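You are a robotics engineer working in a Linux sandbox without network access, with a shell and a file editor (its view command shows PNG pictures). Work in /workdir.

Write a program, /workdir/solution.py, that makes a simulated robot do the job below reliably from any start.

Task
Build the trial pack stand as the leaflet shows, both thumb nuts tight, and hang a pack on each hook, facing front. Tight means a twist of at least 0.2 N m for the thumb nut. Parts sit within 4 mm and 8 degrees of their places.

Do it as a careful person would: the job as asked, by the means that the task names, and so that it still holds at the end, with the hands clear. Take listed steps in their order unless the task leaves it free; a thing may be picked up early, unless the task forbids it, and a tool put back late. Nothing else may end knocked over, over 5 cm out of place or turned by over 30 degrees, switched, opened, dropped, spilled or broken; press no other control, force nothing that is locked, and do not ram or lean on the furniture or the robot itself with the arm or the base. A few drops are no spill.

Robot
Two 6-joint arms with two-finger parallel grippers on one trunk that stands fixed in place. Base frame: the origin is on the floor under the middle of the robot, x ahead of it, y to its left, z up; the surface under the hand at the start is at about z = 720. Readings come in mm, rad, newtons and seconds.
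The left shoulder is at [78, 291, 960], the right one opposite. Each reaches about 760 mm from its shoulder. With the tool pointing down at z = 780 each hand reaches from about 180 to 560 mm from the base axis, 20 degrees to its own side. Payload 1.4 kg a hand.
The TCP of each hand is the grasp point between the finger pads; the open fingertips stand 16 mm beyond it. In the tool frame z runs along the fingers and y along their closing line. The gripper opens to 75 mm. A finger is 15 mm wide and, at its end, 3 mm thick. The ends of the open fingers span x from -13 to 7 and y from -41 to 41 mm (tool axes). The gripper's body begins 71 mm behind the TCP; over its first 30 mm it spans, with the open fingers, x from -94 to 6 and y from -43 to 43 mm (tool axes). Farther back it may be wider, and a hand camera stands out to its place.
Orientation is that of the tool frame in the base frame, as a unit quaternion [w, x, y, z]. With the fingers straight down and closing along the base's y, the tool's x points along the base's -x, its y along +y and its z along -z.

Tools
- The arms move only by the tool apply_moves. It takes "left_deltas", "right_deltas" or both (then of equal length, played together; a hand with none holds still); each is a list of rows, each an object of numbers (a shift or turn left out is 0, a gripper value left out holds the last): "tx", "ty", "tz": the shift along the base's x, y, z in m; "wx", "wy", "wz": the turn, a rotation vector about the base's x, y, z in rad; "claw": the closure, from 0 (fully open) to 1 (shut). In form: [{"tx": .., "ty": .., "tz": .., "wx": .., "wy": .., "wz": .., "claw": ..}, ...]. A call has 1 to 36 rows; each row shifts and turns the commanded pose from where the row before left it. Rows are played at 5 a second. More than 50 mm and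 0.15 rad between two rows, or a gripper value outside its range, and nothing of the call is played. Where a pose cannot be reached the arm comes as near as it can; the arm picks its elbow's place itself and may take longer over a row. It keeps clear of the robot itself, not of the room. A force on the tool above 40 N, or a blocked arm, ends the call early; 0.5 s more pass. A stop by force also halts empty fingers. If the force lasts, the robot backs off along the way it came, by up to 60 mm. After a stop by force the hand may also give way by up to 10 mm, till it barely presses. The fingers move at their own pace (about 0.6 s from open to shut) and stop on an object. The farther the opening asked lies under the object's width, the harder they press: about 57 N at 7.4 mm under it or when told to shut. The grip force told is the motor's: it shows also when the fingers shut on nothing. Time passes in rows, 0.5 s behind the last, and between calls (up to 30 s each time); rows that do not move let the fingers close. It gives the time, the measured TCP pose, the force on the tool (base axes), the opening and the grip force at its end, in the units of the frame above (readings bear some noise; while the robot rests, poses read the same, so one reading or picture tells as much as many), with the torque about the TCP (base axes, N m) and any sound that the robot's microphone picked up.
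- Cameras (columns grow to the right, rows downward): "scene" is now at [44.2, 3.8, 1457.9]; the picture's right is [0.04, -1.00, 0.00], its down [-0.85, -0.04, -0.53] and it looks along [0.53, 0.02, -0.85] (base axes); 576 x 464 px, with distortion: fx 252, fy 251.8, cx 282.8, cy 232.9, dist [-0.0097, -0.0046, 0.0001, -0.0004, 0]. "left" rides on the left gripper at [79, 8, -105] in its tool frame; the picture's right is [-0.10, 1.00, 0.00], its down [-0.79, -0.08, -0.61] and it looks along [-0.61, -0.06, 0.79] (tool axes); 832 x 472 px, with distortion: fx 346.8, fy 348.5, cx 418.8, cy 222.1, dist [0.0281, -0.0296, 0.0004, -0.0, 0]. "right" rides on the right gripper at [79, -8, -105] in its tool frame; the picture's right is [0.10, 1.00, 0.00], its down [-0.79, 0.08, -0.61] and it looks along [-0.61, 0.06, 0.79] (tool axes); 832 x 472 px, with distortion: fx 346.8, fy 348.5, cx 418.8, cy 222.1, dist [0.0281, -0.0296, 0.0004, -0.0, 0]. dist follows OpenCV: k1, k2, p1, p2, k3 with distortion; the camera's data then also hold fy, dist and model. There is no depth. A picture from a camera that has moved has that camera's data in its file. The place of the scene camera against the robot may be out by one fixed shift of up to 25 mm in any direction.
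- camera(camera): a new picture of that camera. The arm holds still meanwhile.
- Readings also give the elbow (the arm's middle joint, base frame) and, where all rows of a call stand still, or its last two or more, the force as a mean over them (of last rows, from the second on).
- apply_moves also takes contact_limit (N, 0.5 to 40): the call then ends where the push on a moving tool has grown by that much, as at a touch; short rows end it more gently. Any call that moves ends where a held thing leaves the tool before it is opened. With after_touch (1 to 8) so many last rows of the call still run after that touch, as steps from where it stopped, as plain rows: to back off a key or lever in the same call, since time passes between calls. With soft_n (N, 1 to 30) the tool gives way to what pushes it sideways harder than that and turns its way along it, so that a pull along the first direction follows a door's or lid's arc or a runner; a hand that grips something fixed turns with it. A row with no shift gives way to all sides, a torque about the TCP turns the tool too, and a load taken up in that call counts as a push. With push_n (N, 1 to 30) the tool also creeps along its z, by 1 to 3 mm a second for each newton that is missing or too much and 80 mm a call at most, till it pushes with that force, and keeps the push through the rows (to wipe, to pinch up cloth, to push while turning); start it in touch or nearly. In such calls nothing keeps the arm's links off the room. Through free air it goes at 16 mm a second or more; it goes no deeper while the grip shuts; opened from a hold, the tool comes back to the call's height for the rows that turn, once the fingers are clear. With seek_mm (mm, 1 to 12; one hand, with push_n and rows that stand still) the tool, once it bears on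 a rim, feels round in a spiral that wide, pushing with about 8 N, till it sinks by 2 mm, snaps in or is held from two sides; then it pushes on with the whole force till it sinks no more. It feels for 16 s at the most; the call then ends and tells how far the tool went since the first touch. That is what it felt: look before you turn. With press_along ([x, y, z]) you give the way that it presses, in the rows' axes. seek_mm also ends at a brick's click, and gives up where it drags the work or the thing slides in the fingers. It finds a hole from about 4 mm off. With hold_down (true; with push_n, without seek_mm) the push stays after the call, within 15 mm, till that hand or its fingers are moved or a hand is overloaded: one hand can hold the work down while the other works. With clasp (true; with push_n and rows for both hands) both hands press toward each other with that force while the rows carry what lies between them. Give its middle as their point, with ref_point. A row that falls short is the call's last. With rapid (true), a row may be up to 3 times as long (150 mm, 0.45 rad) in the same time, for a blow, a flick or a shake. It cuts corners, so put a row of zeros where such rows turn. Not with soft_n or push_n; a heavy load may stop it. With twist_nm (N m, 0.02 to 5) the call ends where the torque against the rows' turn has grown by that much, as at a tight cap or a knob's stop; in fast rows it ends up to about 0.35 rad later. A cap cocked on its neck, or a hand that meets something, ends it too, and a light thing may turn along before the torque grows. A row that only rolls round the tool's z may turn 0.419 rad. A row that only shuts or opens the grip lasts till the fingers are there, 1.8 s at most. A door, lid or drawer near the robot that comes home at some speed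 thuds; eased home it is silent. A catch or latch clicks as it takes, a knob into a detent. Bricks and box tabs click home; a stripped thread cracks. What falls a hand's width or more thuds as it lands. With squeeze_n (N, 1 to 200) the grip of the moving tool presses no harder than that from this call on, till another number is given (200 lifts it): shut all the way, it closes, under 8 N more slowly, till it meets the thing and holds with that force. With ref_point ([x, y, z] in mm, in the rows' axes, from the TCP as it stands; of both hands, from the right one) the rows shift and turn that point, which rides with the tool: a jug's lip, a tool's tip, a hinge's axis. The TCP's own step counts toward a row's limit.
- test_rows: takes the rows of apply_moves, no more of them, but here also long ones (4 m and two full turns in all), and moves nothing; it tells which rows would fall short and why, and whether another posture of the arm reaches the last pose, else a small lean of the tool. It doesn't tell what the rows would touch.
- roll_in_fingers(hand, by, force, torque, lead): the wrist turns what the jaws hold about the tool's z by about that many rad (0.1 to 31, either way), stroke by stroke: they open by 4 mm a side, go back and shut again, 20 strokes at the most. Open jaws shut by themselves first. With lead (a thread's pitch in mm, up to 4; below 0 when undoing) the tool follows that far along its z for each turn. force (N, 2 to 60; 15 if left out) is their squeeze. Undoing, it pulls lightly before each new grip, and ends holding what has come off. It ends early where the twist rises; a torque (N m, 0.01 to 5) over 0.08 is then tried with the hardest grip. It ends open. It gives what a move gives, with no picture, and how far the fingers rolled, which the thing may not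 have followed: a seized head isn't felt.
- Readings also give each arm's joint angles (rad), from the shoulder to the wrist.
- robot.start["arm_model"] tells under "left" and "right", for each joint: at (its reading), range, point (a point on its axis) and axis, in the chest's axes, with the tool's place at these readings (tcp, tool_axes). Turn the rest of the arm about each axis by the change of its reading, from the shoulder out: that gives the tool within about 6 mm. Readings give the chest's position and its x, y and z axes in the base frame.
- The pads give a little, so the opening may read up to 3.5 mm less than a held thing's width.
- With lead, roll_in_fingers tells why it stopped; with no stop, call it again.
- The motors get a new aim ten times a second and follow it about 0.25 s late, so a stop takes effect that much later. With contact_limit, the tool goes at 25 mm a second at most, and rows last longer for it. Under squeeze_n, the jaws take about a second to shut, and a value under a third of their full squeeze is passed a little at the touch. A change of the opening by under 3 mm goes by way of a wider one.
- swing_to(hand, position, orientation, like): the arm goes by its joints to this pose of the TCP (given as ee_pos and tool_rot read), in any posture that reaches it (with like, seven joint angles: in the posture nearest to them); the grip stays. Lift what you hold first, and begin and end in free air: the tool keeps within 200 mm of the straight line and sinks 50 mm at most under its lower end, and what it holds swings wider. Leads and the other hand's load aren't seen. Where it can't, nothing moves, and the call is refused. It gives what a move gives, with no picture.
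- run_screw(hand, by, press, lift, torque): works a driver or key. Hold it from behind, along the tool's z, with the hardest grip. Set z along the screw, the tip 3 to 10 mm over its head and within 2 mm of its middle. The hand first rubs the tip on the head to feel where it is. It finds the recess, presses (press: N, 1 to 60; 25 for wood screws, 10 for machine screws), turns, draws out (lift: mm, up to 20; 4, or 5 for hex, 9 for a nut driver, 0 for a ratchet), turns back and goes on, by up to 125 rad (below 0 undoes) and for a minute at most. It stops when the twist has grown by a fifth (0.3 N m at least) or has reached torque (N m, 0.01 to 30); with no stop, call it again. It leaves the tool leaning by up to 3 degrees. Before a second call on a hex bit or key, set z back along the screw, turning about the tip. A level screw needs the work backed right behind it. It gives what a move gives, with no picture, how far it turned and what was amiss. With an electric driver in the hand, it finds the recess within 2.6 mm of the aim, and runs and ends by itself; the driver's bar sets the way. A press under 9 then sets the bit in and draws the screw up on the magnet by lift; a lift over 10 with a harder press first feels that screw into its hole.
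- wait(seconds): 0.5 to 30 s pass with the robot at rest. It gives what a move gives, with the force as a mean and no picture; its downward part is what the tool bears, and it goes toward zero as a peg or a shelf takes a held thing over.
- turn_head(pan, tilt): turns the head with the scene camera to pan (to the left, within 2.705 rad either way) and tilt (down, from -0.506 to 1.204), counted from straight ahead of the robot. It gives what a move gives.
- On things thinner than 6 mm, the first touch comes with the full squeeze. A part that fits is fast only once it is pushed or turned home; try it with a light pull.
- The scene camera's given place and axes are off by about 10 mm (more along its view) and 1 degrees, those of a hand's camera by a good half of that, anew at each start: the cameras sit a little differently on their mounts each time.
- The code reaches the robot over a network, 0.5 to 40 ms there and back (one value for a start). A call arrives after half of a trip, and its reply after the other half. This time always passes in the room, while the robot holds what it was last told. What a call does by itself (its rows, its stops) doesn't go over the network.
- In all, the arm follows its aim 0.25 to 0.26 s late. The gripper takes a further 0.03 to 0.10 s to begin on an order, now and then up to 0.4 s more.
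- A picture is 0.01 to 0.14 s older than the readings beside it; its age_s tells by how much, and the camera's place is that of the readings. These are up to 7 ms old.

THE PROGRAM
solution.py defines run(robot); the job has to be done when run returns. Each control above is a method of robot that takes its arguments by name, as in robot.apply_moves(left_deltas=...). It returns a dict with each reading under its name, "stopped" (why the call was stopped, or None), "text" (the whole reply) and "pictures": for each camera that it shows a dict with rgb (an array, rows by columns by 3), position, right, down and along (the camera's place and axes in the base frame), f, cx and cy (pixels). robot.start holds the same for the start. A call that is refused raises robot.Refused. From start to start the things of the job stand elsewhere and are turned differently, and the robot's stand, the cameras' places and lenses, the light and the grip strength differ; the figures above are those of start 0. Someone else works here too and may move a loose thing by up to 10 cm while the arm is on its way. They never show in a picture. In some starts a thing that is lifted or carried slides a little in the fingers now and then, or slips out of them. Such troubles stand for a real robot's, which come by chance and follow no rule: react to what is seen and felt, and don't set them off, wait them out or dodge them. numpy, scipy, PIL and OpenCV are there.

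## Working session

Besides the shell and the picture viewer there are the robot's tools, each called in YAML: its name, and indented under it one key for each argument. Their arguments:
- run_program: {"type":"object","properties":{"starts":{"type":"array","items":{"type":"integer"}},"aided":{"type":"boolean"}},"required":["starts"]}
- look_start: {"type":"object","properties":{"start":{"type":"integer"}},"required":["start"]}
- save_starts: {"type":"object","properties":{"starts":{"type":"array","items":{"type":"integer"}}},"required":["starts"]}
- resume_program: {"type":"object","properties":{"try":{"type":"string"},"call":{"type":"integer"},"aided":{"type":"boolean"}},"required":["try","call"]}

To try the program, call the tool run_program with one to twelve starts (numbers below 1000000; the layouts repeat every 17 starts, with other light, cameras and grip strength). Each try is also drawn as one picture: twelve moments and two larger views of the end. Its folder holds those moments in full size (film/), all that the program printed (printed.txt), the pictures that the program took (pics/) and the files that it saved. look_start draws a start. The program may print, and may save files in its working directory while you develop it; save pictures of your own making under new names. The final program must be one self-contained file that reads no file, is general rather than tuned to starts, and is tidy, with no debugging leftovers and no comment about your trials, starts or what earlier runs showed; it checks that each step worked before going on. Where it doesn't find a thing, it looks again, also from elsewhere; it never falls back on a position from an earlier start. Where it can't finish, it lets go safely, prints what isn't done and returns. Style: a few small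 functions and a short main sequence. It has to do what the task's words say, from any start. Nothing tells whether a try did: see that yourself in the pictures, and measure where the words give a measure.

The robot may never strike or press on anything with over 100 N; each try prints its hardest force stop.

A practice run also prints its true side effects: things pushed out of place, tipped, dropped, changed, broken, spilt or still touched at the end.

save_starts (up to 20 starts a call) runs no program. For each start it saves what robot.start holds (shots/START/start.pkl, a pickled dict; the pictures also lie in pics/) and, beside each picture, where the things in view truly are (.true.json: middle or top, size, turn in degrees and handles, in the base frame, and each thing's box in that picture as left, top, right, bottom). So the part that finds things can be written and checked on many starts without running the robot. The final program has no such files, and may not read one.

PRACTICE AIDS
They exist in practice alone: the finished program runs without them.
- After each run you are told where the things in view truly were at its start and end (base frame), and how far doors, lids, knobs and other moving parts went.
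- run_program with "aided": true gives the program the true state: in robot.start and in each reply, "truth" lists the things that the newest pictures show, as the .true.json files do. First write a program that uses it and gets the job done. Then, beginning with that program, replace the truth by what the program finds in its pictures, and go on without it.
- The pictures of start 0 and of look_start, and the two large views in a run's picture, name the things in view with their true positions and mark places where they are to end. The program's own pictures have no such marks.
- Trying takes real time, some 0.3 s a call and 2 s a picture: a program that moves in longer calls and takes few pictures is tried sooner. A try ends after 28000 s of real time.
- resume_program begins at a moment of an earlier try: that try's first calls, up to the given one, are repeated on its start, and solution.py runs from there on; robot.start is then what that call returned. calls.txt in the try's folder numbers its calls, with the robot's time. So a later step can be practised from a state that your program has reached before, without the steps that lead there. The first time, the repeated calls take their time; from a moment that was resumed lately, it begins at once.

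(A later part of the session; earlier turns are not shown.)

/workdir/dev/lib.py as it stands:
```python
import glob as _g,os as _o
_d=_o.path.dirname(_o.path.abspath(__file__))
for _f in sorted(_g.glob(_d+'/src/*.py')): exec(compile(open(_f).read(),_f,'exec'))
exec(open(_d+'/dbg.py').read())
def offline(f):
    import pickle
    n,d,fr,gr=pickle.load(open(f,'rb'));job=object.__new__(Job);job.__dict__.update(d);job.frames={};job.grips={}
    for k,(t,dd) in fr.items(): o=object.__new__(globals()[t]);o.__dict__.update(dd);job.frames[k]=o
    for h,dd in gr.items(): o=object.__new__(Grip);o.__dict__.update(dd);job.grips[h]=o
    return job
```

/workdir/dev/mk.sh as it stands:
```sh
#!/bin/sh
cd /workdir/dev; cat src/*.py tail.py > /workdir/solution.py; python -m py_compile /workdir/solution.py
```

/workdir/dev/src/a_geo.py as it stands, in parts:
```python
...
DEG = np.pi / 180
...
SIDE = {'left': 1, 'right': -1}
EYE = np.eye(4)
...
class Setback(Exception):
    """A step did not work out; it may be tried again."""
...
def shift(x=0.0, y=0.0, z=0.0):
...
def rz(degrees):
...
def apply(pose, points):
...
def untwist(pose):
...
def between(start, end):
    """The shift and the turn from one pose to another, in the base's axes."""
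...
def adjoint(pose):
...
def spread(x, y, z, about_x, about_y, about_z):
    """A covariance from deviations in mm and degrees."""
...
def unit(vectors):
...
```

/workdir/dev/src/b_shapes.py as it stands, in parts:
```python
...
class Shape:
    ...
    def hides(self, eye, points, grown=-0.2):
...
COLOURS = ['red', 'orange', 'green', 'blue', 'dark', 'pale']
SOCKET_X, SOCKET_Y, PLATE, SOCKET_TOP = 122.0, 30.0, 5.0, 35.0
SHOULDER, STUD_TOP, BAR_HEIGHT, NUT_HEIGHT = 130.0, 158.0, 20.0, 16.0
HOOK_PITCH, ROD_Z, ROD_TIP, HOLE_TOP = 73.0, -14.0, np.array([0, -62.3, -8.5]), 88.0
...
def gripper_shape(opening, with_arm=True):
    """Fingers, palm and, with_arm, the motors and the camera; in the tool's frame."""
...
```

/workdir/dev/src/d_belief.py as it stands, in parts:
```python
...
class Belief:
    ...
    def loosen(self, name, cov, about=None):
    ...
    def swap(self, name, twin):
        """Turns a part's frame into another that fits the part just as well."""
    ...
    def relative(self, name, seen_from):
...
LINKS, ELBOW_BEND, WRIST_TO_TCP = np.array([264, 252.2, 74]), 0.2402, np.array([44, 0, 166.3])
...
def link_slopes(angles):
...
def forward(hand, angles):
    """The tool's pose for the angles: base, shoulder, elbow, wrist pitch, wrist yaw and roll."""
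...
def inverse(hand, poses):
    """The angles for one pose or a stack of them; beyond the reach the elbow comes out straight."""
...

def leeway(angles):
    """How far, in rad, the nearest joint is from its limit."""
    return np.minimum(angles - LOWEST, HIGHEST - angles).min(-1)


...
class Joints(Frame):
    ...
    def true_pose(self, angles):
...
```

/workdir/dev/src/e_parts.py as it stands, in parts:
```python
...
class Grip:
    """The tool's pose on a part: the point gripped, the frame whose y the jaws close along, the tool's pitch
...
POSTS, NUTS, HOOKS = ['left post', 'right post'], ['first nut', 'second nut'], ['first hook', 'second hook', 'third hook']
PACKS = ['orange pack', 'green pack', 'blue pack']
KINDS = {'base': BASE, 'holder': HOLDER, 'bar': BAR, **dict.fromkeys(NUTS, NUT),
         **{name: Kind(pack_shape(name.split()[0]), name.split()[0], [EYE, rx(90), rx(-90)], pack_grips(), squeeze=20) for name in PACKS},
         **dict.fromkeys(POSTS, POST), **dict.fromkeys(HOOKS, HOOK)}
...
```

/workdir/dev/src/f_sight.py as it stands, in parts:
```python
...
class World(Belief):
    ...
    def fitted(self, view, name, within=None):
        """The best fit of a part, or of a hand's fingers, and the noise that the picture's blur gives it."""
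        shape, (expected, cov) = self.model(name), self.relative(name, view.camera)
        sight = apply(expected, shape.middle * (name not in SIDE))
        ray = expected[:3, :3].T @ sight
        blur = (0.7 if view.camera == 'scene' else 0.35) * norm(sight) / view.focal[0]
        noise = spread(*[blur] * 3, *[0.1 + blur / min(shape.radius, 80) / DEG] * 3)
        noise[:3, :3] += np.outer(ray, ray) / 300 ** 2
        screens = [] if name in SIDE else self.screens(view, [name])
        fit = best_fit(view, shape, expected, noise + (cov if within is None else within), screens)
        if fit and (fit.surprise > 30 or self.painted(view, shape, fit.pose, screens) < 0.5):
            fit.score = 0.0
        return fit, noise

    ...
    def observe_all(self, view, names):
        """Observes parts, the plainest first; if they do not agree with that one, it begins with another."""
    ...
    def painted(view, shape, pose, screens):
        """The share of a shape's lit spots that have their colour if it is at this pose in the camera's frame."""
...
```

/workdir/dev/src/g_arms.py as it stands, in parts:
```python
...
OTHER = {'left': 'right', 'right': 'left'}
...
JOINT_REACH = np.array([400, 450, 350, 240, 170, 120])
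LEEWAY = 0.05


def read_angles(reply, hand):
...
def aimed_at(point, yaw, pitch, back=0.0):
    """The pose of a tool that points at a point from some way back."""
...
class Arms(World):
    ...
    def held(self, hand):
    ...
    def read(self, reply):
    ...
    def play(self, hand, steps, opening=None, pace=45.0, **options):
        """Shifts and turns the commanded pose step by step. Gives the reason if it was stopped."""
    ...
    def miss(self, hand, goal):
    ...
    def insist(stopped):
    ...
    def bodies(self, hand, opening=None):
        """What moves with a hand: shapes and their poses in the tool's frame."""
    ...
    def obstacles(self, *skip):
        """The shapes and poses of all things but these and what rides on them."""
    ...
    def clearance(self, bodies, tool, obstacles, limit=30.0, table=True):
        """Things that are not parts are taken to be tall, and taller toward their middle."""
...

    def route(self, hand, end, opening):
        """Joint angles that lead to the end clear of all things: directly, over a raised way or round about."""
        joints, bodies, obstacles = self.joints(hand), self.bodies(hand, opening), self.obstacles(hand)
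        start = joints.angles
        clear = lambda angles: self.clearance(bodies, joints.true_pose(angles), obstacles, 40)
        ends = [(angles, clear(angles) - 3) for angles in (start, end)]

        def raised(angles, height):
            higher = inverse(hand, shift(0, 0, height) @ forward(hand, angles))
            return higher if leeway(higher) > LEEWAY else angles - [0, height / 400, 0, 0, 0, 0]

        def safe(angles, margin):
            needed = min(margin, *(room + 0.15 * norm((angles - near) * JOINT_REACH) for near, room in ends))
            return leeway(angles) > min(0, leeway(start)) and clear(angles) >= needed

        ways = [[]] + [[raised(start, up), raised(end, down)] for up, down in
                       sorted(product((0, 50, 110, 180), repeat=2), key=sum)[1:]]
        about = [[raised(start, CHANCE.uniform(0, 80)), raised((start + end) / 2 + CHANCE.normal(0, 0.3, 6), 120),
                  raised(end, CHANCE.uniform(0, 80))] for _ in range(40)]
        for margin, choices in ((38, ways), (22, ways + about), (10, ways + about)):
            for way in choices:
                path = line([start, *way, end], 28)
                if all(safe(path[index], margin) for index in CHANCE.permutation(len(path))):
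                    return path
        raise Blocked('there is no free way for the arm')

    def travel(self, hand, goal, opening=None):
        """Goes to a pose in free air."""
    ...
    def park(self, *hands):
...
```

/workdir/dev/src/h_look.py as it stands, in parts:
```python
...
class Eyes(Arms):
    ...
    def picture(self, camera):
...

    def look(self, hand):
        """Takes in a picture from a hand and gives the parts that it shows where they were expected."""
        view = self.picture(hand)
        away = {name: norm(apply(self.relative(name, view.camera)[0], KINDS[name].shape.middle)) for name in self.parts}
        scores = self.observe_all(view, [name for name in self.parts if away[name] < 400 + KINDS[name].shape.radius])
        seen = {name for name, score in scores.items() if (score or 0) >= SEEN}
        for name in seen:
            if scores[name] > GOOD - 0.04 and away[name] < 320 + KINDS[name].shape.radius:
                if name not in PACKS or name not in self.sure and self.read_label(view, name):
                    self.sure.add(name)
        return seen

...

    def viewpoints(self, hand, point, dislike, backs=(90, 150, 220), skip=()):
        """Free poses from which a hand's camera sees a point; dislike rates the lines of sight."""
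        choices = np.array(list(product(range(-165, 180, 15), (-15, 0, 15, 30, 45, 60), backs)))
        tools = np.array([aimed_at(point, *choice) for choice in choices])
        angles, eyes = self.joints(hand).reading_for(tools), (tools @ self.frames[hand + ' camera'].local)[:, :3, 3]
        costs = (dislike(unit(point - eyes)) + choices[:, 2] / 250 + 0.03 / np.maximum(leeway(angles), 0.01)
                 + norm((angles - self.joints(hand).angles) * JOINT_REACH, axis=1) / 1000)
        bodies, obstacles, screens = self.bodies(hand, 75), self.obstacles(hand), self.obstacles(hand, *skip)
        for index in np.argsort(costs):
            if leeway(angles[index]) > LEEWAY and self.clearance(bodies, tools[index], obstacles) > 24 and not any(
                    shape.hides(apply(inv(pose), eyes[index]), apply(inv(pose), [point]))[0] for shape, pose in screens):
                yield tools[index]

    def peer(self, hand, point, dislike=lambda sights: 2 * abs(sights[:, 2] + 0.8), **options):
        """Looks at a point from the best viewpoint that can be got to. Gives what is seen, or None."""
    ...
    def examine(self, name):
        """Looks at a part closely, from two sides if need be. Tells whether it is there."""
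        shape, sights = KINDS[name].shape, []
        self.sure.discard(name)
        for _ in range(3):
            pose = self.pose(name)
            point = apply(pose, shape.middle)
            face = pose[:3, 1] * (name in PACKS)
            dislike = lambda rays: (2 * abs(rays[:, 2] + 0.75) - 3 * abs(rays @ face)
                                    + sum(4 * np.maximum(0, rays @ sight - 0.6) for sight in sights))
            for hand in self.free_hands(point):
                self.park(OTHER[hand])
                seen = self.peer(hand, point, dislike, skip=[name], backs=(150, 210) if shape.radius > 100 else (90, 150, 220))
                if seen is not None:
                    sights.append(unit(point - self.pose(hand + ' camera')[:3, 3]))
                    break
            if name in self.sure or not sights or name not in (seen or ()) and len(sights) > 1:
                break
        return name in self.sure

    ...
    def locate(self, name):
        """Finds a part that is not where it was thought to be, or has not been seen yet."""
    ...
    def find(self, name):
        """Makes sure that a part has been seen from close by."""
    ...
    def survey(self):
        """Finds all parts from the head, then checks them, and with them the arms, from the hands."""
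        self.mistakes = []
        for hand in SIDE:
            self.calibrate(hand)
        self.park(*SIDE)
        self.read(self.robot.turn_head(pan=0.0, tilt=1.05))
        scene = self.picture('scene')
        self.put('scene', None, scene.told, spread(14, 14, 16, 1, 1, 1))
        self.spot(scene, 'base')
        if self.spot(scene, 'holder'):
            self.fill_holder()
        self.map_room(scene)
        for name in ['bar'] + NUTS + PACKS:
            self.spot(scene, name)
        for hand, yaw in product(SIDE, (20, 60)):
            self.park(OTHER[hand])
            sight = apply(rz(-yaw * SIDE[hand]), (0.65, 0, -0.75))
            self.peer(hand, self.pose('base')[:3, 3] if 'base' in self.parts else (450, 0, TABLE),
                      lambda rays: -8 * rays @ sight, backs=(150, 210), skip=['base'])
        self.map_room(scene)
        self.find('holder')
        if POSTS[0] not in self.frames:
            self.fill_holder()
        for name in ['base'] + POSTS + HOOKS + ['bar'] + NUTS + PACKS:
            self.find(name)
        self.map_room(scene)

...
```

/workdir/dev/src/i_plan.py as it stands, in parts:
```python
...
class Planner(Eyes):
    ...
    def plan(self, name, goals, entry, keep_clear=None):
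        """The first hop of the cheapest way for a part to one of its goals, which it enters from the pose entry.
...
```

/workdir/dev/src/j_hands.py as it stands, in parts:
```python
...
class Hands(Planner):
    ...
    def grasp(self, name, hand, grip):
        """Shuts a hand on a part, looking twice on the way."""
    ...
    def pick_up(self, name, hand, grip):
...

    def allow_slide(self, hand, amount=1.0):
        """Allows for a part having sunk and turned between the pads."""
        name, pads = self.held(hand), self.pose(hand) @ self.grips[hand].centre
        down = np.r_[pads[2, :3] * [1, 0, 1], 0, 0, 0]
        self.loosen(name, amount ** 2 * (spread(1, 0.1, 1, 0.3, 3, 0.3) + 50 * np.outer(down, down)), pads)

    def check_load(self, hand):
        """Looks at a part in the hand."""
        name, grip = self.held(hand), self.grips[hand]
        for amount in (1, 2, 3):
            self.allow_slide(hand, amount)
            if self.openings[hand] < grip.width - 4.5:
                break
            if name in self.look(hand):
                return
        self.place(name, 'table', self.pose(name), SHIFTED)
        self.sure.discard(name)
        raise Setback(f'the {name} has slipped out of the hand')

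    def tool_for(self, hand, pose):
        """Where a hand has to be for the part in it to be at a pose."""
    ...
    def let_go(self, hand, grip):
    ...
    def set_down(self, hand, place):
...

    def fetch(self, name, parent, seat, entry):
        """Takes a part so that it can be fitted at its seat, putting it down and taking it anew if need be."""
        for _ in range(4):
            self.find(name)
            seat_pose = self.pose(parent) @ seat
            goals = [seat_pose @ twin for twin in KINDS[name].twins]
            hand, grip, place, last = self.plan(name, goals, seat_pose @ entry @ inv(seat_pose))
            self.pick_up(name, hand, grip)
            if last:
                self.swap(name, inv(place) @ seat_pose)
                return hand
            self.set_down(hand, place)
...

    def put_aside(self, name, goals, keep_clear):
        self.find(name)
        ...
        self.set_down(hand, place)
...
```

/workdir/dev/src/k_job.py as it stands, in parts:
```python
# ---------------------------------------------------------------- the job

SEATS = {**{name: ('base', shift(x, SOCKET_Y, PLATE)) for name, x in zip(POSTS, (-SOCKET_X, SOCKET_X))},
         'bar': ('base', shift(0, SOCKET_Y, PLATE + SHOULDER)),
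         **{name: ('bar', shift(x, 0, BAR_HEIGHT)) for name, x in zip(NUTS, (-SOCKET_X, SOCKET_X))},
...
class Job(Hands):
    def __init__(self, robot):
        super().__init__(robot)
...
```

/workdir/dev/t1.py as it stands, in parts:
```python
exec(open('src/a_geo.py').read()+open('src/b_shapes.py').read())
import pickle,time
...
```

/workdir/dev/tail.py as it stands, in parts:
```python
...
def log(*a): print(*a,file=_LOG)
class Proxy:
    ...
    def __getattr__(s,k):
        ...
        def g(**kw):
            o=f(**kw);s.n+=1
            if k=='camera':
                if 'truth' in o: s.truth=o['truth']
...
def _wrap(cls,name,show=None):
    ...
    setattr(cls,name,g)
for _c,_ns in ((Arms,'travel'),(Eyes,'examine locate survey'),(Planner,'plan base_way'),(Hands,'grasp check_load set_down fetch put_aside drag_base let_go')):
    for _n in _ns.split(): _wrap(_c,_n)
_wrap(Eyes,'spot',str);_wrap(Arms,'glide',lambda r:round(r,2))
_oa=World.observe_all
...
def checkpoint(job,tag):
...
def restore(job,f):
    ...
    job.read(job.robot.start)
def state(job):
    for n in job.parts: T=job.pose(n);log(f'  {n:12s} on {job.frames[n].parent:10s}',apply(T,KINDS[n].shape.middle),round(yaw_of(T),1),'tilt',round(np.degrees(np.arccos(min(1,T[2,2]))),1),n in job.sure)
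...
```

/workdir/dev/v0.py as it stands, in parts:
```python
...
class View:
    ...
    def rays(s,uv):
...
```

```bash
cd /workdir/dev; git init -q . 2>/dev/null; git add -A src >/dev/null; git -c user.name=a -c user.email=a@b commit -qm snap; python - <<'E'
p='src/h_look.py';s=open(p).read()
s=s.replace('''    def look(self, hand):
        """Takes in a picture from a hand and gives the parts that it shows where they were expected."""
        view = self.picture(hand)
        away = {name: norm(apply(self.relative(name, view.camera)[0], KINDS[name].shape.middle)) for name in self.parts}
        scores = self.observe_all(view, [name for name in self.parts if away[name] < 400 + KINDS[name].shape.radius])
''','''    def look(self, hand, only=KINDS):
        """Takes in a picture from a hand and gives the parts that it shows where they were expected."""
        view = self.picture(hand)
        away = {name: norm(apply(self.relative(name, view.camera)[0], KINDS[name].shape.middle)) for name in self.parts}
        scores = self.observe_all(view, [name for name in away if name in only and away[name] < 400 + KINDS[name].shape.radius])
''')
s=s.replace("def viewpoints(self, hand, point, dislike, backs=(90, 150, 220), skip=()):","def viewpoints(self, hand, point, dislike, backs=(90, 150, 220), avoid=()):")
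s=s.replace('''        bodies, obstacles, screens = self.bodies(hand, 75), self.obstacles(hand), self.obstacles(hand, *skip)
        for index in np.argsort(costs):
            if leeway(angles[index]) > LEEWAY and self.clearance(bodies, tools[index], obstacles) > 24 and not any(
                    shape.hides(apply(inv(pose), eyes[index]), apply(inv(pose), [point]))[0] for shape, pose in screens):
                yield tools[index]
''','''        bodies, obstacles = self.bodies(hand, 75), self.obstacles(hand)
        for index in np.argsort(np.where(leeway(angles) > LEEWAY, costs, np.inf))[:(leeway(angles) > LEEWAY).sum()]:
            ray = np.array([eyes[index], point + 28 * unit(eyes[index] - point)])
            if (not any(shape.hides(*np.split(apply(inv(pose), ray), [1]))[0] for shape, pose in obstacles)
                    and self.clearance(bodies, tools[index], obstacles + list(avoid)) > 24):
                yield tools[index]
''').replace("shape.hides(*np.split(apply(inv(pose), ray), [1]))[0]","shape.hides(apply(inv(pose), ray[0]), apply(inv(pose), ray[1:]))[0]")
s=s.replace("dislike, skip=[name], backs","dislike, backs").replace(", backs=(150, 210), skip=['base'])",", backs=(150, 210))")
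open(p,'w').write(s)
p='src/j_hands.py';s=open(p).read()
s=s.replace('''    def allow_slide(self, hand, amount=1.0):
        """Allows for a part having sunk and turned between the pads."""
        name, pads = self.held(hand), self.pose(hand) @ self.grips[hand].centre
        down = np.r_[pads[2, :3] * [1, 0, 1], 0, 0, 0]
        self.loosen(name, amount ** 2 * (spread(1, 0.1, 1, 0.3, 3, 0.3) + 50 * np.outer(down, down)), pads)
''','''    def allow_slide(self, hand, askew, sunk):
        """Allows for a part having shifted and turned a little between the pads, and having sunk by some mm."""
        name, pads = self.held(hand), self.pose(hand) @ self.grips[hand].centre
        down = sunk * np.r_[pads[2, :3] * [1, 0, 1], 0, 0, 0]
        self.loosen(name, askew ** 2 * spread(1, 0.1, 1, 0.3, 3, 0.3) + np.outer(down, down), pads)
''').replace("self.allow_slide(hand, amount)","self.allow_slide(hand, amount, 6 * amount)")
a=s.index('    def fetch');b=s.index('    def put_aside')
s=s[:a]+'''    def fetch(self, name, seat, entry):
        """Takes a part so that it can be fitted at its seat, putting it down and taking it anew if need be."""
        for _ in range(4):
            self.find(name)
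            hand, grip, place, last = self.plan(name, [seat @ twin for twin in KINDS[name].twins], seat @ entry @ inv(seat))
            self.pick_up(name, hand, grip)
            if last:
                self.swap(name, inv(place) @ seat)
                return hand
            self.set_down(hand, place)
        raise Setback(f'the {name} cannot be gripped as it has to be')

'''+s[b:]
open(p,'w').write(s)
s=open('src/k_job.py').read()
open('src/l_job.py','w').write('''# ---------------------------------------------------------------- the job

class Job(Fitter):
'''+s[s.index('    def __init__'):])
open('src/k_fit.py','w').write('''# ---------------------------------------------------------------- fitting parts together

SEATS = {**{name: ('base', shift(x, SOCKET_Y, PLATE)) for name, x in zip(POSTS, (-SOCKET_X, SOCKET_X))},
         'bar': ('base', shift(0, SOCKET_Y, PLATE + SHOULDER)),
         **{name: (post, shift(0, 0, SHOULDER + BAR_HEIGHT)) for name, post in zip(NUTS, POSTS)},
         **{name: ('bar', shift(x, 0, BAR_HEIGHT)) for name, x in zip(HOOKS, (-HOOK_PITCH, 0, HOOK_PITCH))},
         **{name: (hook, shift(0, -30, ROD_Z + 3.3 - HOLE_TOP)) for name, hook in zip(PACKS, HOOKS)}}
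ASIDE = [(0, 0), (0, 0), (1, 0), (-1, 0), (0, 1), (0, -1), (0, 0), (1.5, 1.5), (-1.5, -1.5), (1.5, -1.5), (-1.5, 1.5)]


def finished(name, base):
    """The pose that a part has in the finished stand."""
    return base if name == 'base' else finished(SEATS[name][0], base) @ SEATS[name][1]


class Fitter(Hands):
    """Leads a held part into its seat while the other hand's camera watches."""

    def seat(self, name):
        parent, local = SEATS[name]
        pose = self.pose(parent) @ local
        if name == 'bar':
            left, right = (apply(inv(pose) @ self.pose(post), (0, 0, STUD_TOP)) for post in POSTS)
            pose = pose @ shift(*(left + right)[:2] / 2) @ rz((right - left)[1] / (2 * SOCKET_X) / DEG)
        return pose

    def offset(self, name):
        return inv(self.seat(name)) @ self.pose(name)

    def aim(self, hand, offset):
        """The tool's pose that puts the held part at an offset from its seat."""
        return self.tool_for(hand, self.seat(self.held(hand)) @ offset)

    def bring(self, name, entry):
        """Gets a part and holds it at an offset from its seat."""
        hand = self.fetch(name, self.seat(name), entry)
        self.travel(hand, self.aim(hand, shift(0, 0, 15) @ entry))
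        self.check_load(hand)
        return hand

    def watch(self, hand, point):
        """Shows the other hand a point of the held part, from as many sides as it takes to know it against the seat."""
        name, gripper = self.held(hand), gripper_shape(round(self.grips[hand].opening))
        avoid = [(gripper, self.aim(hand, EYE) @ shift(0, 0, -back)) for back in (0, 50)]
        for views in range(4):
            carry = adjoint(shift(*-np.array(point, float)))[:2]
            variances, axes = np.linalg.eigh(carry @ self.relative(name, SEATS[name][0])[1] @ carry.T)
            if views and variances[1] < 0.85 ** 2:
                return
            doubtful = self.pose(name)[:3, :2] @ axes[:, 1]
            self.allow_slide(hand, 0.1, 6)
            seen = self.peer(OTHER[hand], apply(self.pose(name), point) - [0, 0, 8], backs=(70, 110, 150), avoid=avoid,
                             dislike=lambda rays: 3 * abs(rays[:, 2] + 0.5) + 6 * abs(rays @ doubtful))
            if seen is None:
                raise Setback(f'the seat of the {name} cannot be looked at')
            if name not in seen:
                self.check_load(hand)

    def glance(self, hand, askew=0.15):
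        """Takes in another picture from the watching hand, and gives the held part's offset from its seat."""
        name = self.held(hand)
        self.allow_slide(hand, askew, 2)
        if name not in self.look(OTHER[hand], ['base', 'bar', *POSTS, name, SEATS[name][0]]):
            self.check_load(hand)
        return self.offset(name)

    def lead(self, hand, *offsets):
        """Moves the held part through some offsets, one call each, so that each step makes up for the last."""
        for offset in offsets:
            self.insist(self.play(hand, [self.miss(hand, self.aim(hand, offset)) * [0.8, 0.8, 1, 0.7, 0.7, 0.7]], pace=12))

    def sink(self, hand, depth, press=8.0):
        """Lowers a hand until it has sunk by some depth or trails its command by press mm. Gives how far it trails."""
        start, asked, behind = self.pose(hand), 0.0, 0.0
        while asked - behind < depth and behind < press:
            self.insist(self.play(hand, [[0, 0, -3.5, 0, 0, 0]]))
            asked += 3.5
            behind = asked + between(start, self.pose(hand))[2]
        return behind

    def engage(self, hand, point, mouth, lean=EYE):
        """Gets a point of the held part past the height where it meets its seat. If it bears on a rim instead,
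        the hand lifts it, it is looked at again and tried a little aside."""
        height = lambda offset: apply(offset, point)[2] - point[2]
        for aside in ASIDE:
            self.lead(hand, *[shift(*aside, mouth + above) @ lean for above in (11, 8, 5.5)])
            self.glance(hand)
            self.lead(hand, *[shift(*aside, mouth + above) @ lean for above in (3.5, 2)])
            behind = self.sink(hand, height(self.offset(self.held(hand))) - mouth + 6)
            if height(self.glance(hand, 0.6)) < mouth - 3:
                return
            self.play(hand, [[0, 0, behind + 16, 0, 0, 0]], pace=8)
            self.watch(hand, point)
        raise Setback(f'the {self.held(hand)} does not go into its seat')

    def release(self, hand, play):
        """Lets a part go in its seat, where it has some play, and looks at it from both hands."""
        name = self.held(hand)
        self.place(name, SEATS[name][0], self.seat(name), play, self.seat(name))
        self.let_go(hand, self.grips[hand])
        return name in self.look(hand) | self.look(OTHER[hand])

    def fit_post(self, name):
        hand = self.bring(name, shift(0, 0, 42))
        self.watch(hand, (0, 0, 0))
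        self.engage(hand, (0, 0, 0), SOCKET_TOP - PLATE)
        self.lead(hand, *[shift(0, 0, height) for height in (18, 12, 7, 3)])
        self.release(hand, spread(0.4, 0.4, 6, 0.7, 0.7, 1.5))
        self.park(OTHER[hand])


''')
import os;os.remove('src/k_job.py')
s=open('tail.py').read()
s=s.replace("(Hands,'grasp","(Fitter,'bring watch engage release'),(Hands,'grasp")
s=s.replace("_wrap(Eyes,'spot',str)","_wrap(Fitter,'glance',lambda r:untwist(r)*[1,1,1,57.3,57.3,57.3]);_wrap(Fitter,'sink',lambda r:round(r,1));_wrap(Eyes,'spot',str)")
s=s.replace("def state(job):","def rel(job,name): log('REL',name,untwist(job.offset(name))*[1,1,1,57.3,57.3,57.3],'sd',np.sqrt(np.diag(job.relative(name,SEATS[name][0])[1]))*[1,1,1,57.3,57.3,57.3])\ndef state(job):")
s=s.replace("            if k=='camera':","            if k=='test_rows': s.n-=1;return o\n            if k=='camera':")
open('tail.py','w').write(s)
E
cat > script.py <<'E'
restore(job,'/workdir/runs/014_start2/ck_0151.pkl')
job.locate('base')
r=robot.test_rows(left_deltas=[dict(ty=-0.3),dict(ty=-0.3,tx=-0.2,tz=0.1),dict(tx=1.)]);log({k:v for k,v in r.items() if k!='pictures'})
for name in POSTS: job.fit_post(name);rel(job,name)
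checkpoint(job,'posts')
hand=job.bring('bar',shift(0,0,40))
for x in (-122,122): job.watch(hand,(x,0,0));rel(job,'bar')
for name in POSTS: rel(job,name)
checkpoint(job,'bar above')
E
./mk.sh
```

```text
bash: git: command not found
bash: git: command not found
```

resume_program:
  try: "014_start2"
  call: 151

```text
start 2: the program ran to its end; ended at 361 s after 105 calls; force stops 0; side effects: hooks bar is still touched; picture: runs/022_start2/film.png
truly, at the start (base frame, mm): stand base middle [598.0, 98.0, 739.0], turned -93.0 degrees; stand post middle [608.0, -122.0, 809.0], turned -75.0 degrees; stand post middle [629.0, -199.0, 809.0], turned -75.0 degrees; crossbar middle [412.0, 43.0, 731.0], turned -89.0 degrees; display hook middle [514.0, -135.0, 755.0], turned -75.0 degrees; vitamin d pack middle [614.0, 373.0, 767.0], turned -100.0 degrees; display hook middle [528.0, -185.0, 755.0], turned -75.0 degrees; probiotic pack middle [410.0, 213.0, 767.0], turned -5.0 degrees; display hook middle [542.0, -235.0, 755.0], turned -75.0 degrees; melatonin pack middle [477.0, 252.0, 767.0], turned 174.0 degrees; thumb nut middle [351.0, 219.0, 728.0], turned 6.0 degrees; thumb nut middle [351.0, 29.0, 728.0], turned 71.0 degrees; magnesium bottle middle [375.0, -425.0, 764.0], turned -80.0 degrees; biotin bottle middle [405.0, -340.0, 758.0], turned -105.0 degrees; turmeric bottle middle [465.0, -425.0, 763.0], turned -65.0 degrees; brown carton left bottom flap middle [395.0, -580.0, 728.0], turned to 0.0 degrees (shut 90.0, open 0.0)
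truly, at the end (base frame, mm): stand base middle [438.0, 34.0, 739.0], turned -87.0 degrees; stand post middle [461.0, 157.0, 807.0], turned 3.0 degrees; stand post middle [475.0, -86.0, 807.0], turned -87.0 degrees; crossbar middle [466.0, 39.0, 917.0], turned -87.0 degrees; display hook middle [514.0, -135.0, 755.0], turned -74.0 degrees; display hook middle [528.0, -185.0, 755.0], turned -74.0 degrees; probiotic pack middle [512.0, 469.0, 767.0], turned 18.0 degrees; display hook middle [542.0, -235.0, 755.0], turned -74.0 degrees; thumb nut middle [351.0, 219.0, 728.0], turned 6.0 degrees; thumb nut middle [346.0, -193.0, 728.0], turned 163.0 degrees; parts holder middle [560.0, -176.0, 742.0], turned -74.0 degrees; leaflet middle [793.0, -31.0, 853.0], turned -86.0 degrees; magnesium bottle middle [375.0, -425.0, 764.0], turned -80.0 degrees; brown carton left bottom flap middle [395.0, -580.0, 728.0], turned to 0.0 degrees (shut 90.0, open 0.0); ginkgo bottle middle [505.0, -340.0, 761.0], turned -90.0 degrees; biotin bottle middle [405.0, -340.0, 758.0], turned -105.0 degrees
truly, parts that move: brown carton left bottom flap turns from 90 (shut) to 0 (open) degrees: 0 at the start, 0 to 0 on the way, 0 at the end; brown carton front bottom flap turns from 90 (shut) to 0 (open) degrees: 0 at the start, 0 to 0 on the way, 0 at the end; brown carton left wall turns from 90 (shut) to 0 (open) degrees: 2 at the start, 2 to 2 on the way, 2 at the end
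FAILED Setback('the seat of the bar cannot be looked at')
calls 255 time 132
```

```bash
cd /workdir/runs/022_start2; cat > /workdir/dev/lg <<'E'
#!/bin/sh
# lg RUN [from-regex]: compact log
grep -v '^    #[0-9]* apply\| on table \| on holder \|^  File\|~~\|^    [a-z]' /workdir/runs/$1*/log.txt | sed -n "/${2:-.}/,\$p" | sed 's/  */ /g; s/^[0-9]*s //; s/ camera//' | grep -v ' glide \|^ -> [0-9.]*$' | cut -c1-${3:-150}
E
chmod +x /workdir/dev/lg; /workdir/dev/lg 022 . 600 | grep -v 'travel\|check_load\|grasp\|let_go\|plan\|fetch\| glance\| sink'
```

```text
#151 locate base
 #153 left 
#153 spot base 
 -> True
#153 examine base
 #155 left holh:78 basb:78 lefp:54 firh:70
{'stopped': None, 'text': 'left hand would fall short: row 2, 3 (row 2: the arm is stretched; short by 363.0 mm and 0.0 rad; no clear posture reaches the last pose from here)', 'left hand would fall short': 'row 2, 3 (row 2: the arm is stretched; short by 363.0 mm and 0.0 rad; no clear posture reaches the last pose from here)'}
#155 bring left post [ 0. 0. 42.]
 #158 right rigp:69 lefp:81
 #162 right rigp:66 lefp:78
 #172 right rigp:62 lefp:79
 #174 right barb:62 orap:84 blup:76 lefp:77
#174 watch right 
 #176 left basb:69 holh:81 blup:81 lefp:73 orap:83
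 #179 left lefp:64 basb:77 firn:6
 #181 left basb:79 holh:73 blup:79 lefp:85 firh:69 grep:74 orap:70
#181 engage right 
 #185 left basb:79 lefp:85
 -> [-0.5 0.2 35.6 -0.1 -0. -0.2]
 #192 left basb:0 lefp:80
 -> [-1.1 -1.9 26.5 -0.4 0.2 0.7]
#196 release right 
 #199 right barb:69 orap:84 blup:77 lefp:71 firn:84
 #200 left basb:80 holh:73 blup:77 lefp:78 firh:66 grep:74 orap:74
REL left post [-0. -0. 1.4 -0.1 0.2 0.1] sd [0.3 0.4 0.6 0.3 0.3 1.1]
#201 bring right post [ 0. 0. 42.]
 #203 right rigp:64 holh:81
 #208 right holh:82 rigp:73
 #216 right rigp:81 holh:78
 #218 right holh:76 basb:77 thih:80 rigp:81 sech:69 firh:77
#218 watch right 
 #220 left holh:72 basb:68 rigp:65 firh:72 sech:68 thih:79 secn:84
#220 engage right 
 #224 left basb:67 rigp:69
 -> [-1. -0. 37.7 -0.3 0.1 -0.3]
 #230 left basb:70 rigp:61
 -> [-0.6 0.1 22.7 -0.2 -0. 0.1]
#234 release right 
 #237 right holh:79 basb:84 rigp:80 firh:81 sech:75 thih:77 lefp:71
 #238 left holh:75 basb:70 rigp:63 firh:69 sech:69 secn:88 thih:81
REL right post [ 0.1 0.1 0.6 -0.1 0.1 0.2] sd [0.3 0.4 0.6 0.4 0.3 1. ]
==== checkpoint posts call 239
#239 bring bar [ 0. 0. 40.]
 #242 left grep:77 barb:54
 #245 left grep:77 barb:62
 #253 left grep:77 barb:56
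 #255 left holh:80 basb:0 sech:78 thih:83 barb:66 firh:76 rigp:84
#255 watch left 
 !! watch the seat of the bar cannot be looked at
Traceback (most recent call last):
<run_path>.Setback: the seat of the bar cannot be looked at

 bar on left [465.8 36.2 918.3] -86.9 tilt 2.5 True
 left post on base [458.3 156.5 806. ] -86.7 tilt 0.1 True
 right post on base [473.1 -87.1 805.9] -86.3 tilt 0.3 True
```

```bash
cd /workdir/runs/022_start2; /workdir/dev/lg 022 'bring bar' | head -24; python - <<'E'
import cv2,numpy as np
ims=[cv2.imread(f'ov_{n:04d}.jpg')[:,116:716] for n in (192,220,245,255)]
cv2.imwrite('/tmp/a.png',np.vstack([np.hstack(ims[:2]),np.hstack(ims[2:])]))
E
```

```text
#239 bring bar [ 0. 0. 40.]
#239 fetch bar [465.8 34.7 855.9] [ 0. 0. 40.]
#239 plan bar [ 0.1 0.1 40. ]
#239 grasp bar left grip(p20 w6 b7)
#239 travel right [ 135.2 -506.7 1000. ]
#240 travel left [353.5 393.9 800.7] 
 #242 left grep:77 barb:54
 #245 left grep:77 barb:62
#252 check_load left
 #253 left grep:77 barb:56
#253 travel left [468.2 0.3 930.7]
#254 check_load left
 #255 left holh:80 basb:0 sech:78 thih:83 barb:66 firh:76 rigp:84
#255 watch left 
#255 travel right [363.9 157.4 948.5] 
 !! travel there is no free way for the arm
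#255 travel right [329.2 157.4 968.5] 
 !! travel there is no free way for the arm
#255 travel right [398.5 157.4 928.5] 
 !! travel there is no free way for the arm
 !! watch the seat of the bar cannot be looked at
Traceback (most recent call last):
<run_path>.Setback: the seat of the bar cannot be looked at
```

View /tmp/a.png

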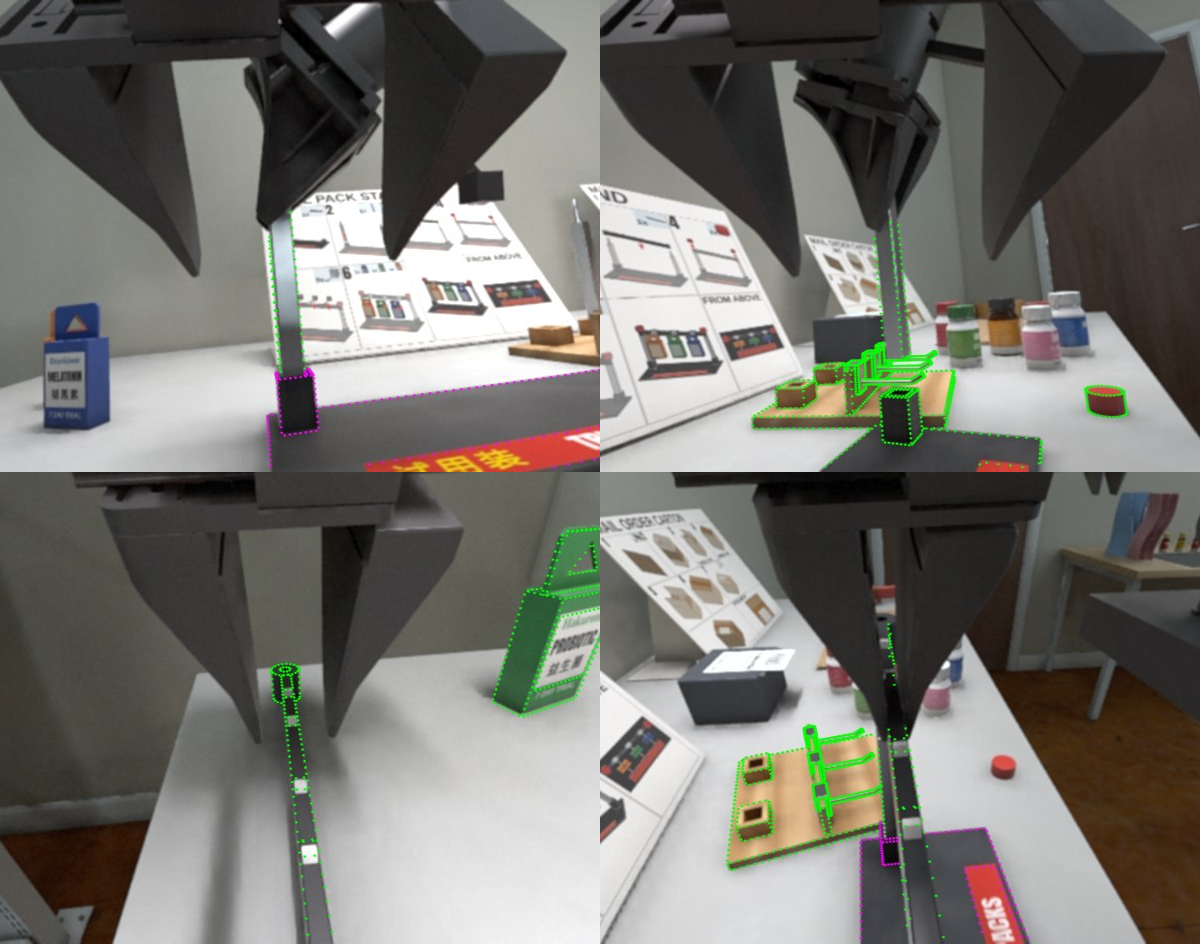

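```bash
cd /workdir/dev; mkdir -p bak; cp -r src bak/src_0840; python - <<'E'
p='src/f_sight.py';s=open(p).read()
s=s.replace("fit.surprise > 30 or self.painted(view, shape, fit.pose, screens) < 0.5","fit.surprise > 30 or name != 'base' and self.painted(view, shape, fit.pose, screens) < 0.5")
open(p,'w').write(s)
p='src/d_belief.py';s=open(p).read()
s=s.replace('''def leeway(angles):''','''def limbs(hand, angles):
    """Points along an arm, from its shoulder to its palm."""
    slopes = link_slopes(angles)
    links = np.c_[LINKS * np.sin(slopes), np.zeros(3), LINKS * np.cos(slopes)]
    joints = apply(shift(60, 300 * SIDE[hand], 960) @ rz(angles[0] / DEG), np.cumsum([(20, 0, 0), *links], 0))
    joints = np.array([*joints, apply(forward(hand, angles), (-44, 0, -90))])
    return np.linspace(joints[:-1], joints[1:], 5).reshape(-1, 3)


def leeway(angles):''')
open(p,'w').write(s)
p='src/g_arms.py';s=open(p).read()
s=s.replace('''    def route(self, hand, end, opening):''','''    def elbow_room(self, hand, angles):
        """The clearance between an arm at some angles and the other one."""
        other = limbs(OTHER[hand], self.joints(OTHER[hand]).angles)
        return norm(limbs(hand, angles)[:, None] - other, axis=2).min() - 110

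    def route(self, hand, end, opening):''')
s=s.replace('''        clear = lambda angles: self.clearance(bodies, joints.true_pose(angles), obstacles, 40)
''','''        clear = lambda angles: self.clearance(bodies, joints.true_pose(angles), obstacles, min(40, self.elbow_room(hand, angles)))
        tucked = lambda angles, share: angles + share * (TUCKED - angles) * [0, 1, 1, 1, 0, 0]
''')
s=s.replace('''                       sorted(product((0, 50, 110, 180), repeat=2), key=sum)[1:]]
''','''                       sorted(product((0, 50, 110, 180), repeat=2), key=sum)[1:]]
        ways += [[tucked(raised(start, up), share), tucked(raised(end, up), share)] for share, up in product((0.5, 1), (0, 60))]
''')
s=s.replace("LEEWAY = 0.05\n","LEEWAY = 0.05\nTUCKED = np.array([0, -0.35, 2.1, 1.15, 0, 0])\n")
open(p,'w').write(s)
p='src/h_look.py';s=open(p).read()
s=s.replace("                    and self.clearance(bodies, tools[index], obstacles + list(avoid)) > 24):","                    and self.elbow_room(hand, angles[index]) > 24\n                    and self.clearance(bodies, tools[index], obstacles + list(avoid)) > 24):")
open(p,'w').write(s)
p='src/k_fit.py';s=open(p).read()
s=s.replace("backs=(70, 110, 150), avoid","backs=(70, 110, 160, 230), avoid")
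open(p,'w').write(s)
E
python - <<'E'
import sys;sys.path.insert(0,'/workdir/dev')
from lib import *
g=shift(60,300)@rz(70)@aimed_at((220,0,1000),0,5);print(inverse('left',g).round(2).tolist(), forward('left',TUCKED)[:3,3])
E
cat > script.py <<'E'
restore(job,'/workdir/runs/022_start2/ck_0239.pkl')
job.park(*SIDE);job.examine('left post')
name='left post';hand='left'
grip=Grip((0,0,118),rz(90),14,0,0)
job.grasp(name,hand,grip)
def tr(tag): job.picture(hand);log('TRUTH',tag,[(t['centre'],t['tilt']) for t in robot.truth if t['name'] in('stand post','stand base')],job.reply[hand+'_ee_pos'],job.reply[hand+'_ft_force'],[l for l in job.reply['text'].split('\n') if 'sound' in l or 'heard' in l or 'click' in l])
tr('grasped')
job.play(hand,[[0,0,2,0,0,0]]*4);tr('lifted')
job.play(hand,[[0,0,-2,0,0,0]]*4);tr('back')
job.play(hand,np.zeros((15,6)),push_n=30,press_along=[0,0,-1]);tr('pushed')
job.play(hand,[[0,0,2,0,0,0]]*4);tr('lifted')
job.play(hand,[[0,0,2,0,0,0]]*4);tr('lifted')
job.play(hand,[[0,0,2,0,0,0]]*2);tr('lifted')
job.let_go(hand,grip);tr('free')
E
./mk.sh
```

```text
[1.22, -0.11, 1.84, 1.33, -0.0, -0.0] [256.  300.  979.5]
```

resume_program:
  try: "022_start2"
  call: 239
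  aided: true

```text
start 2: the program ran to its end; ended at 368 s after 28 calls; force stops 0; side effects: none; picture: runs/023_start2/film.png
truly, at the start (base frame, mm): stand base middle [598.0, 98.0, 739.0], turned -93.0 degrees; stand post middle [608.0, -122.0, 809.0], turned -75.0 degrees; stand post middle [629.0, -199.0, 809.0], turned -75.0 degrees; crossbar middle [412.0, 43.0, 731.0], turned -89.0 degrees; display hook middle [514.0, -135.0, 755.0], turned -75.0 degrees; vitamin d pack middle [614.0, 373.0, 767.0], turned -100.0 degrees; display hook middle [528.0, -185.0, 755.0], turned -75.0 degrees; probiotic pack middle [410.0, 213.0, 767.0], turned -5.0 degrees; display hook middle [542.0, -235.0, 755.0], turned -75.0 degrees; melatonin pack middle [477.0, 252.0, 767.0], turned 174.0 degrees; thumb nut middle [351.0, 219.0, 728.0], turned 6.0 degrees; thumb nut middle [351.0, 29.0, 728.0], turned 71.0 degrees; magnesium bottle middle [375.0, -425.0, 764.0], turned -80.0 degrees; biotin bottle middle [405.0, -340.0, 758.0], turned -105.0 degrees; turmeric bottle middle [465.0, -425.0, 763.0], turned -65.0 degrees; brown carton left bottom flap middle [395.0, -580.0, 728.0], turned to 0.0 degrees (shut 90.0, open 0.0)
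truly, at the end (base frame, mm): stand base middle [438.0, 34.0, 739.0], turned -87.0 degrees; stand post middle [460.0, 157.0, 807.0], turned 4.0 degrees; stand post middle [475.0, -86.0, 807.0], turned -87.0 degrees; crossbar middle [357.0, 377.0, 731.0], turned 88.0 degrees; display hook middle [514.0, -135.0, 755.0], turned -74.0 degrees; vitamin d pack middle [614.0, 373.0, 767.0], turned -100.0 degrees; display hook middle [528.0, -185.0, 755.0], turned -74.0 degrees; probiotic pack middle [512.0, 469.0, 767.0], turned 18.0 degrees; display hook middle [542.0, -235.0, 755.0], turned -74.0 degrees; melatonin pack middle [541.0, 329.0, 767.0], turned -112.0 degrees; thumb nut middle [351.0, 219.0, 728.0], turned 6.0 degrees; thumb nut middle [346.0, -193.0, 728.0], turned 163.0 degrees; magnesium bottle middle [375.0, -425.0, 764.0], turned -80.0 degrees; parts holder middle [560.0, -176.0, 742.0], turned -74.0 degrees; leaflet middle [793.0, -31.0, 853.0], turned -86.0 degrees; brown carton left bottom flap middle [395.0, -580.0, 728.0], turned to 0.0 degrees (shut 90.0, open 0.0)
truly, parts that move: brown carton left bottom flap turns from 90 (shut) to 0 (open) degrees: 0 at the start, 0 to 0 on the way, 0 at the end; brown carton front bottom flap turns from 90 (shut) to 0 (open) degrees: 0 at the start, 0 to 0 on the way, 0 at the end; brown carton left wall turns from 90 (shut) to 0 (open) degrees: 2 at the start, 2 to 2 on the way, 2 at the end
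calls 267 time 98
```

```bash
/workdir/dev/lg 023 . 250 | grep -v 'travel\|check_load\|let_go\|plan\|fetch\| glance\| sink'
```

```text
#241 examine left post
 #243 left basb:76 lefp:69
#243 grasp left post left grip(p0 w14 b0)
 #245 left holh:80 basb:75 blup:69 orap:80 grep:85 lefp:80 rigp:75 firh:70
 #248 left holh:80 basb:73 blup:69 orap:82 lefp:80 firh:69 sech:74 grep:89 rigp:69
TRUTH grasped [([438.0, 34.0, 739.0], 0), ([461.0, 158.0, 807.0], 0), ([475.0, -86.0, 807.0], 0)] [461.8, 152.5, 846.3] [2.1, 0.3, 2.3] []
TRUTH lifted [([438.0, 34.0, 739.0], 0), ([461.0, 158.0, 811.0], 0), ([475.0, -86.0, 807.0], 0)] [462.2, 152.8, 850.6] [4.4, -0.7, -0.2] []
TRUTH back [([438.0, 34.0, 739.0], 0), ([461.0, 158.0, 807.0], 0), ([475.0, -86.0, 807.0], 0)] [462.4, 152.7, 846.1] [6.7, -3.3, 6.7] []
TRUTH pushed [([438.0, 34.0, 739.0], 0), ([460.0, 158.0, 807.0], 1), ([475.0, -86.0, 807.0], 0)] [458.1, 152.9, 838.4] [0.9, -0.8, 30.0] []
TRUTH lifted [([438.0, 34.0, 739.0], 0), ([460.0, 158.0, 807.0], 0), ([475.0, -86.0, 807.0], 0)] [460.2, 152.1, 842.0] [0.2, 0.9, 23.7] []
TRUTH lifted [([438.0, 34.0, 739.0], 0), ([460.0, 158.0, 807.0], 0), ([475.0, -86.0, 807.0], 0)] [460.7, 152.1, 843.9] [-6.5, 2.3, 11.8] []
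TRUTH lifted [([438.0, 34.0, 739.0], 0), ([460.0, 158.0, 807.0], 0), ([475.0, -86.0, 807.0], 0)] [460.9, 151.8, 844.7] [-4.7, 3.3, 7.8] []
TRUTH free [([438.0, 34.0, 739.0], 0), ([460.0, 157.0, 807.0], 0), ([475.0, -86.0, 807.0], 0)] [462.7, 151.1, 887.5] [-3.4, 2.4, -2.2] []
 left post on base [458.3 156.8 805.9] -87.0 tilt 0.1 True
 right post on base [473.2 -87. 805.9] -86.0 tilt 0.2 True
```

```bash
cd /workdir/dev; python - <<'E'
p='src/b_shapes.py';s=open(p).read()
s=s.replace("SOCKET_X, SOCKET_Y, PLATE, SOCKET_TOP = 122.0, 30.0, 5.0, 35.0","SOCKET_X, SOCKET_Y, PLATE, SOCKET_FLOOR, SOCKET_TOP = 122.0, 30.0, 5.0, 8.0, 35.0")
open(p,'w').write(s)
p='src/k_fit.py';s=open(p).read()
s=s.replace("shift(x, SOCKET_Y, PLATE))","shift(x, SOCKET_Y, SOCKET_FLOOR))").replace("PLATE + SHOULDER","SOCKET_FLOOR + SHOULDER").replace("SOCKET_TOP - PLATE)","SOCKET_TOP - SOCKET_FLOOR + 1)")
open(p,'w').write(s)
p='src/g_arms.py';s=open(p).read()
s=s.replace("TUCKED = np.array([0, -0.35, 2.1, 1.15, 0, 0])","TUCKED = np.array([0, -0.3, 1.9, 1.35, 0, 0])")
open(p,'w').write(s)
E
cat > script.py <<'E'
restore(job,'/workdir/runs/022_start2/ck_0239.pkl')
for n in POSTS: job.place(n,'base',job.seat(n),spread(.4,.4,.3,.5,.5,1.5),job.seat(n))
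hand=job.bring('bar',shift(0,0,40))
for x in (-122,122)[::SIDE[hand]*-1]: job.watch(hand,(x,0,0));rel(job,'bar')
for name in POSTS: rel(job,name)
checkpoint(job,'bar above')
def tr(tag): log('TRUTH',tag,[(t['centre'],t['tilt'],t['yaw']) for t in robot.truth if t['name'] in('stand post','crossbar')],job.reply[hand+'_ft_force'])
job.lead(hand,*[shift(0,0,28+a) for a in (12,9,6)]);job.glance(hand);tr('')
job.lead(hand,*[shift(0,0,28+a) for a in (3.5,2)]);job.glance(hand);tr('')
for i in range(4): job.play(hand,[[0,0,-3.5,0,0,0]]);job.glance(hand,.6);tr('')
E
./mk.sh
```

```text
(no output)
```

resume_program:
  try: "022_start2"
  call: 239
  aided: true

```text
start 2: the program ran to its end; ended at 378 s after 43 calls; force stops 0; side effects: hooks bar is still touched; picture: runs/024_start2/film.png
truly, at the start (base frame, mm): stand base middle [598.0, 98.0, 739.0], turned -93.0 degrees; stand post middle [608.0, -122.0, 809.0], turned -75.0 degrees; stand post middle [629.0, -199.0, 809.0], turned -75.0 degrees; crossbar middle [412.0, 43.0, 731.0], turned -89.0 degrees; display hook middle [514.0, -135.0, 755.0], turned -75.0 degrees; vitamin d pack middle [614.0, 373.0, 767.0], turned -100.0 degrees; display hook middle [528.0, -185.0, 755.0], turned -75.0 degrees; probiotic pack middle [410.0, 213.0, 767.0], turned -5.0 degrees; display hook middle [542.0, -235.0, 755.0], turned -75.0 degrees; melatonin pack middle [477.0, 252.0, 767.0], turned 174.0 degrees; thumb nut middle [351.0, 219.0, 728.0], turned 6.0 degrees; thumb nut middle [351.0, 29.0, 728.0], turned 71.0 degrees; magnesium bottle middle [375.0, -425.0, 764.0], turned -80.0 degrees; biotin bottle middle [405.0, -340.0, 758.0], turned -105.0 degrees; turmeric bottle middle [465.0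, -425.0, 763.0], turned -65.0 degrees; brown carton left bottom flap middle [395.0, -580.0, 728.0], turned to 0.0 degrees (shut 90.0, open 0.0)
truly, at the end (base frame, mm): stand base middle [438.0, 34.0, 739.0], turned -87.0 degrees; stand post middle [461.0, 158.0, 807.0], turned 3.0 degrees; stand post middle [475.0, -85.0, 807.0], turned -87.0 degrees; crossbar middle [468.0, 37.0, 887.0], turned -87.0 degrees; display hook middle [514.0, -135.0, 755.0], turned -74.0 degrees; vitamin d pack middle [614.0, 373.0, 767.0], turned -100.0 degrees; display hook middle [528.0, -185.0, 755.0], turned -74.0 degrees; probiotic pack middle [512.0, 469.0, 767.0], turned 18.0 degrees; display hook middle [542.0, -235.0, 755.0], turned -74.0 degrees; melatonin pack middle [541.0, 329.0, 767.0], turned -112.0 degrees; thumb nut middle [351.0, 219.0, 728.0], turned 6.0 degrees; thumb nut middle [346.0, -193.0, 728.0], turned 163.0 degrees; parts holder middle [560.0, -176.0, 742.0], turned -74.0 degrees; leaflet middle [793.0, -31.0, 853.0], turned -86.0 degrees; ginkgo bottle middle [505.0, -340.0, 761.0], turned -90.0 degrees; biotin bottle middle [405.0, -340.0, 758.0], turned -105.0 degrees
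truly, parts that move: brown carton left bottom flap turns from 90 (shut) to 0 (open) degrees: 0 at the start, 0 to 0 on the way, 0 at the end
calls 282 time 52
```

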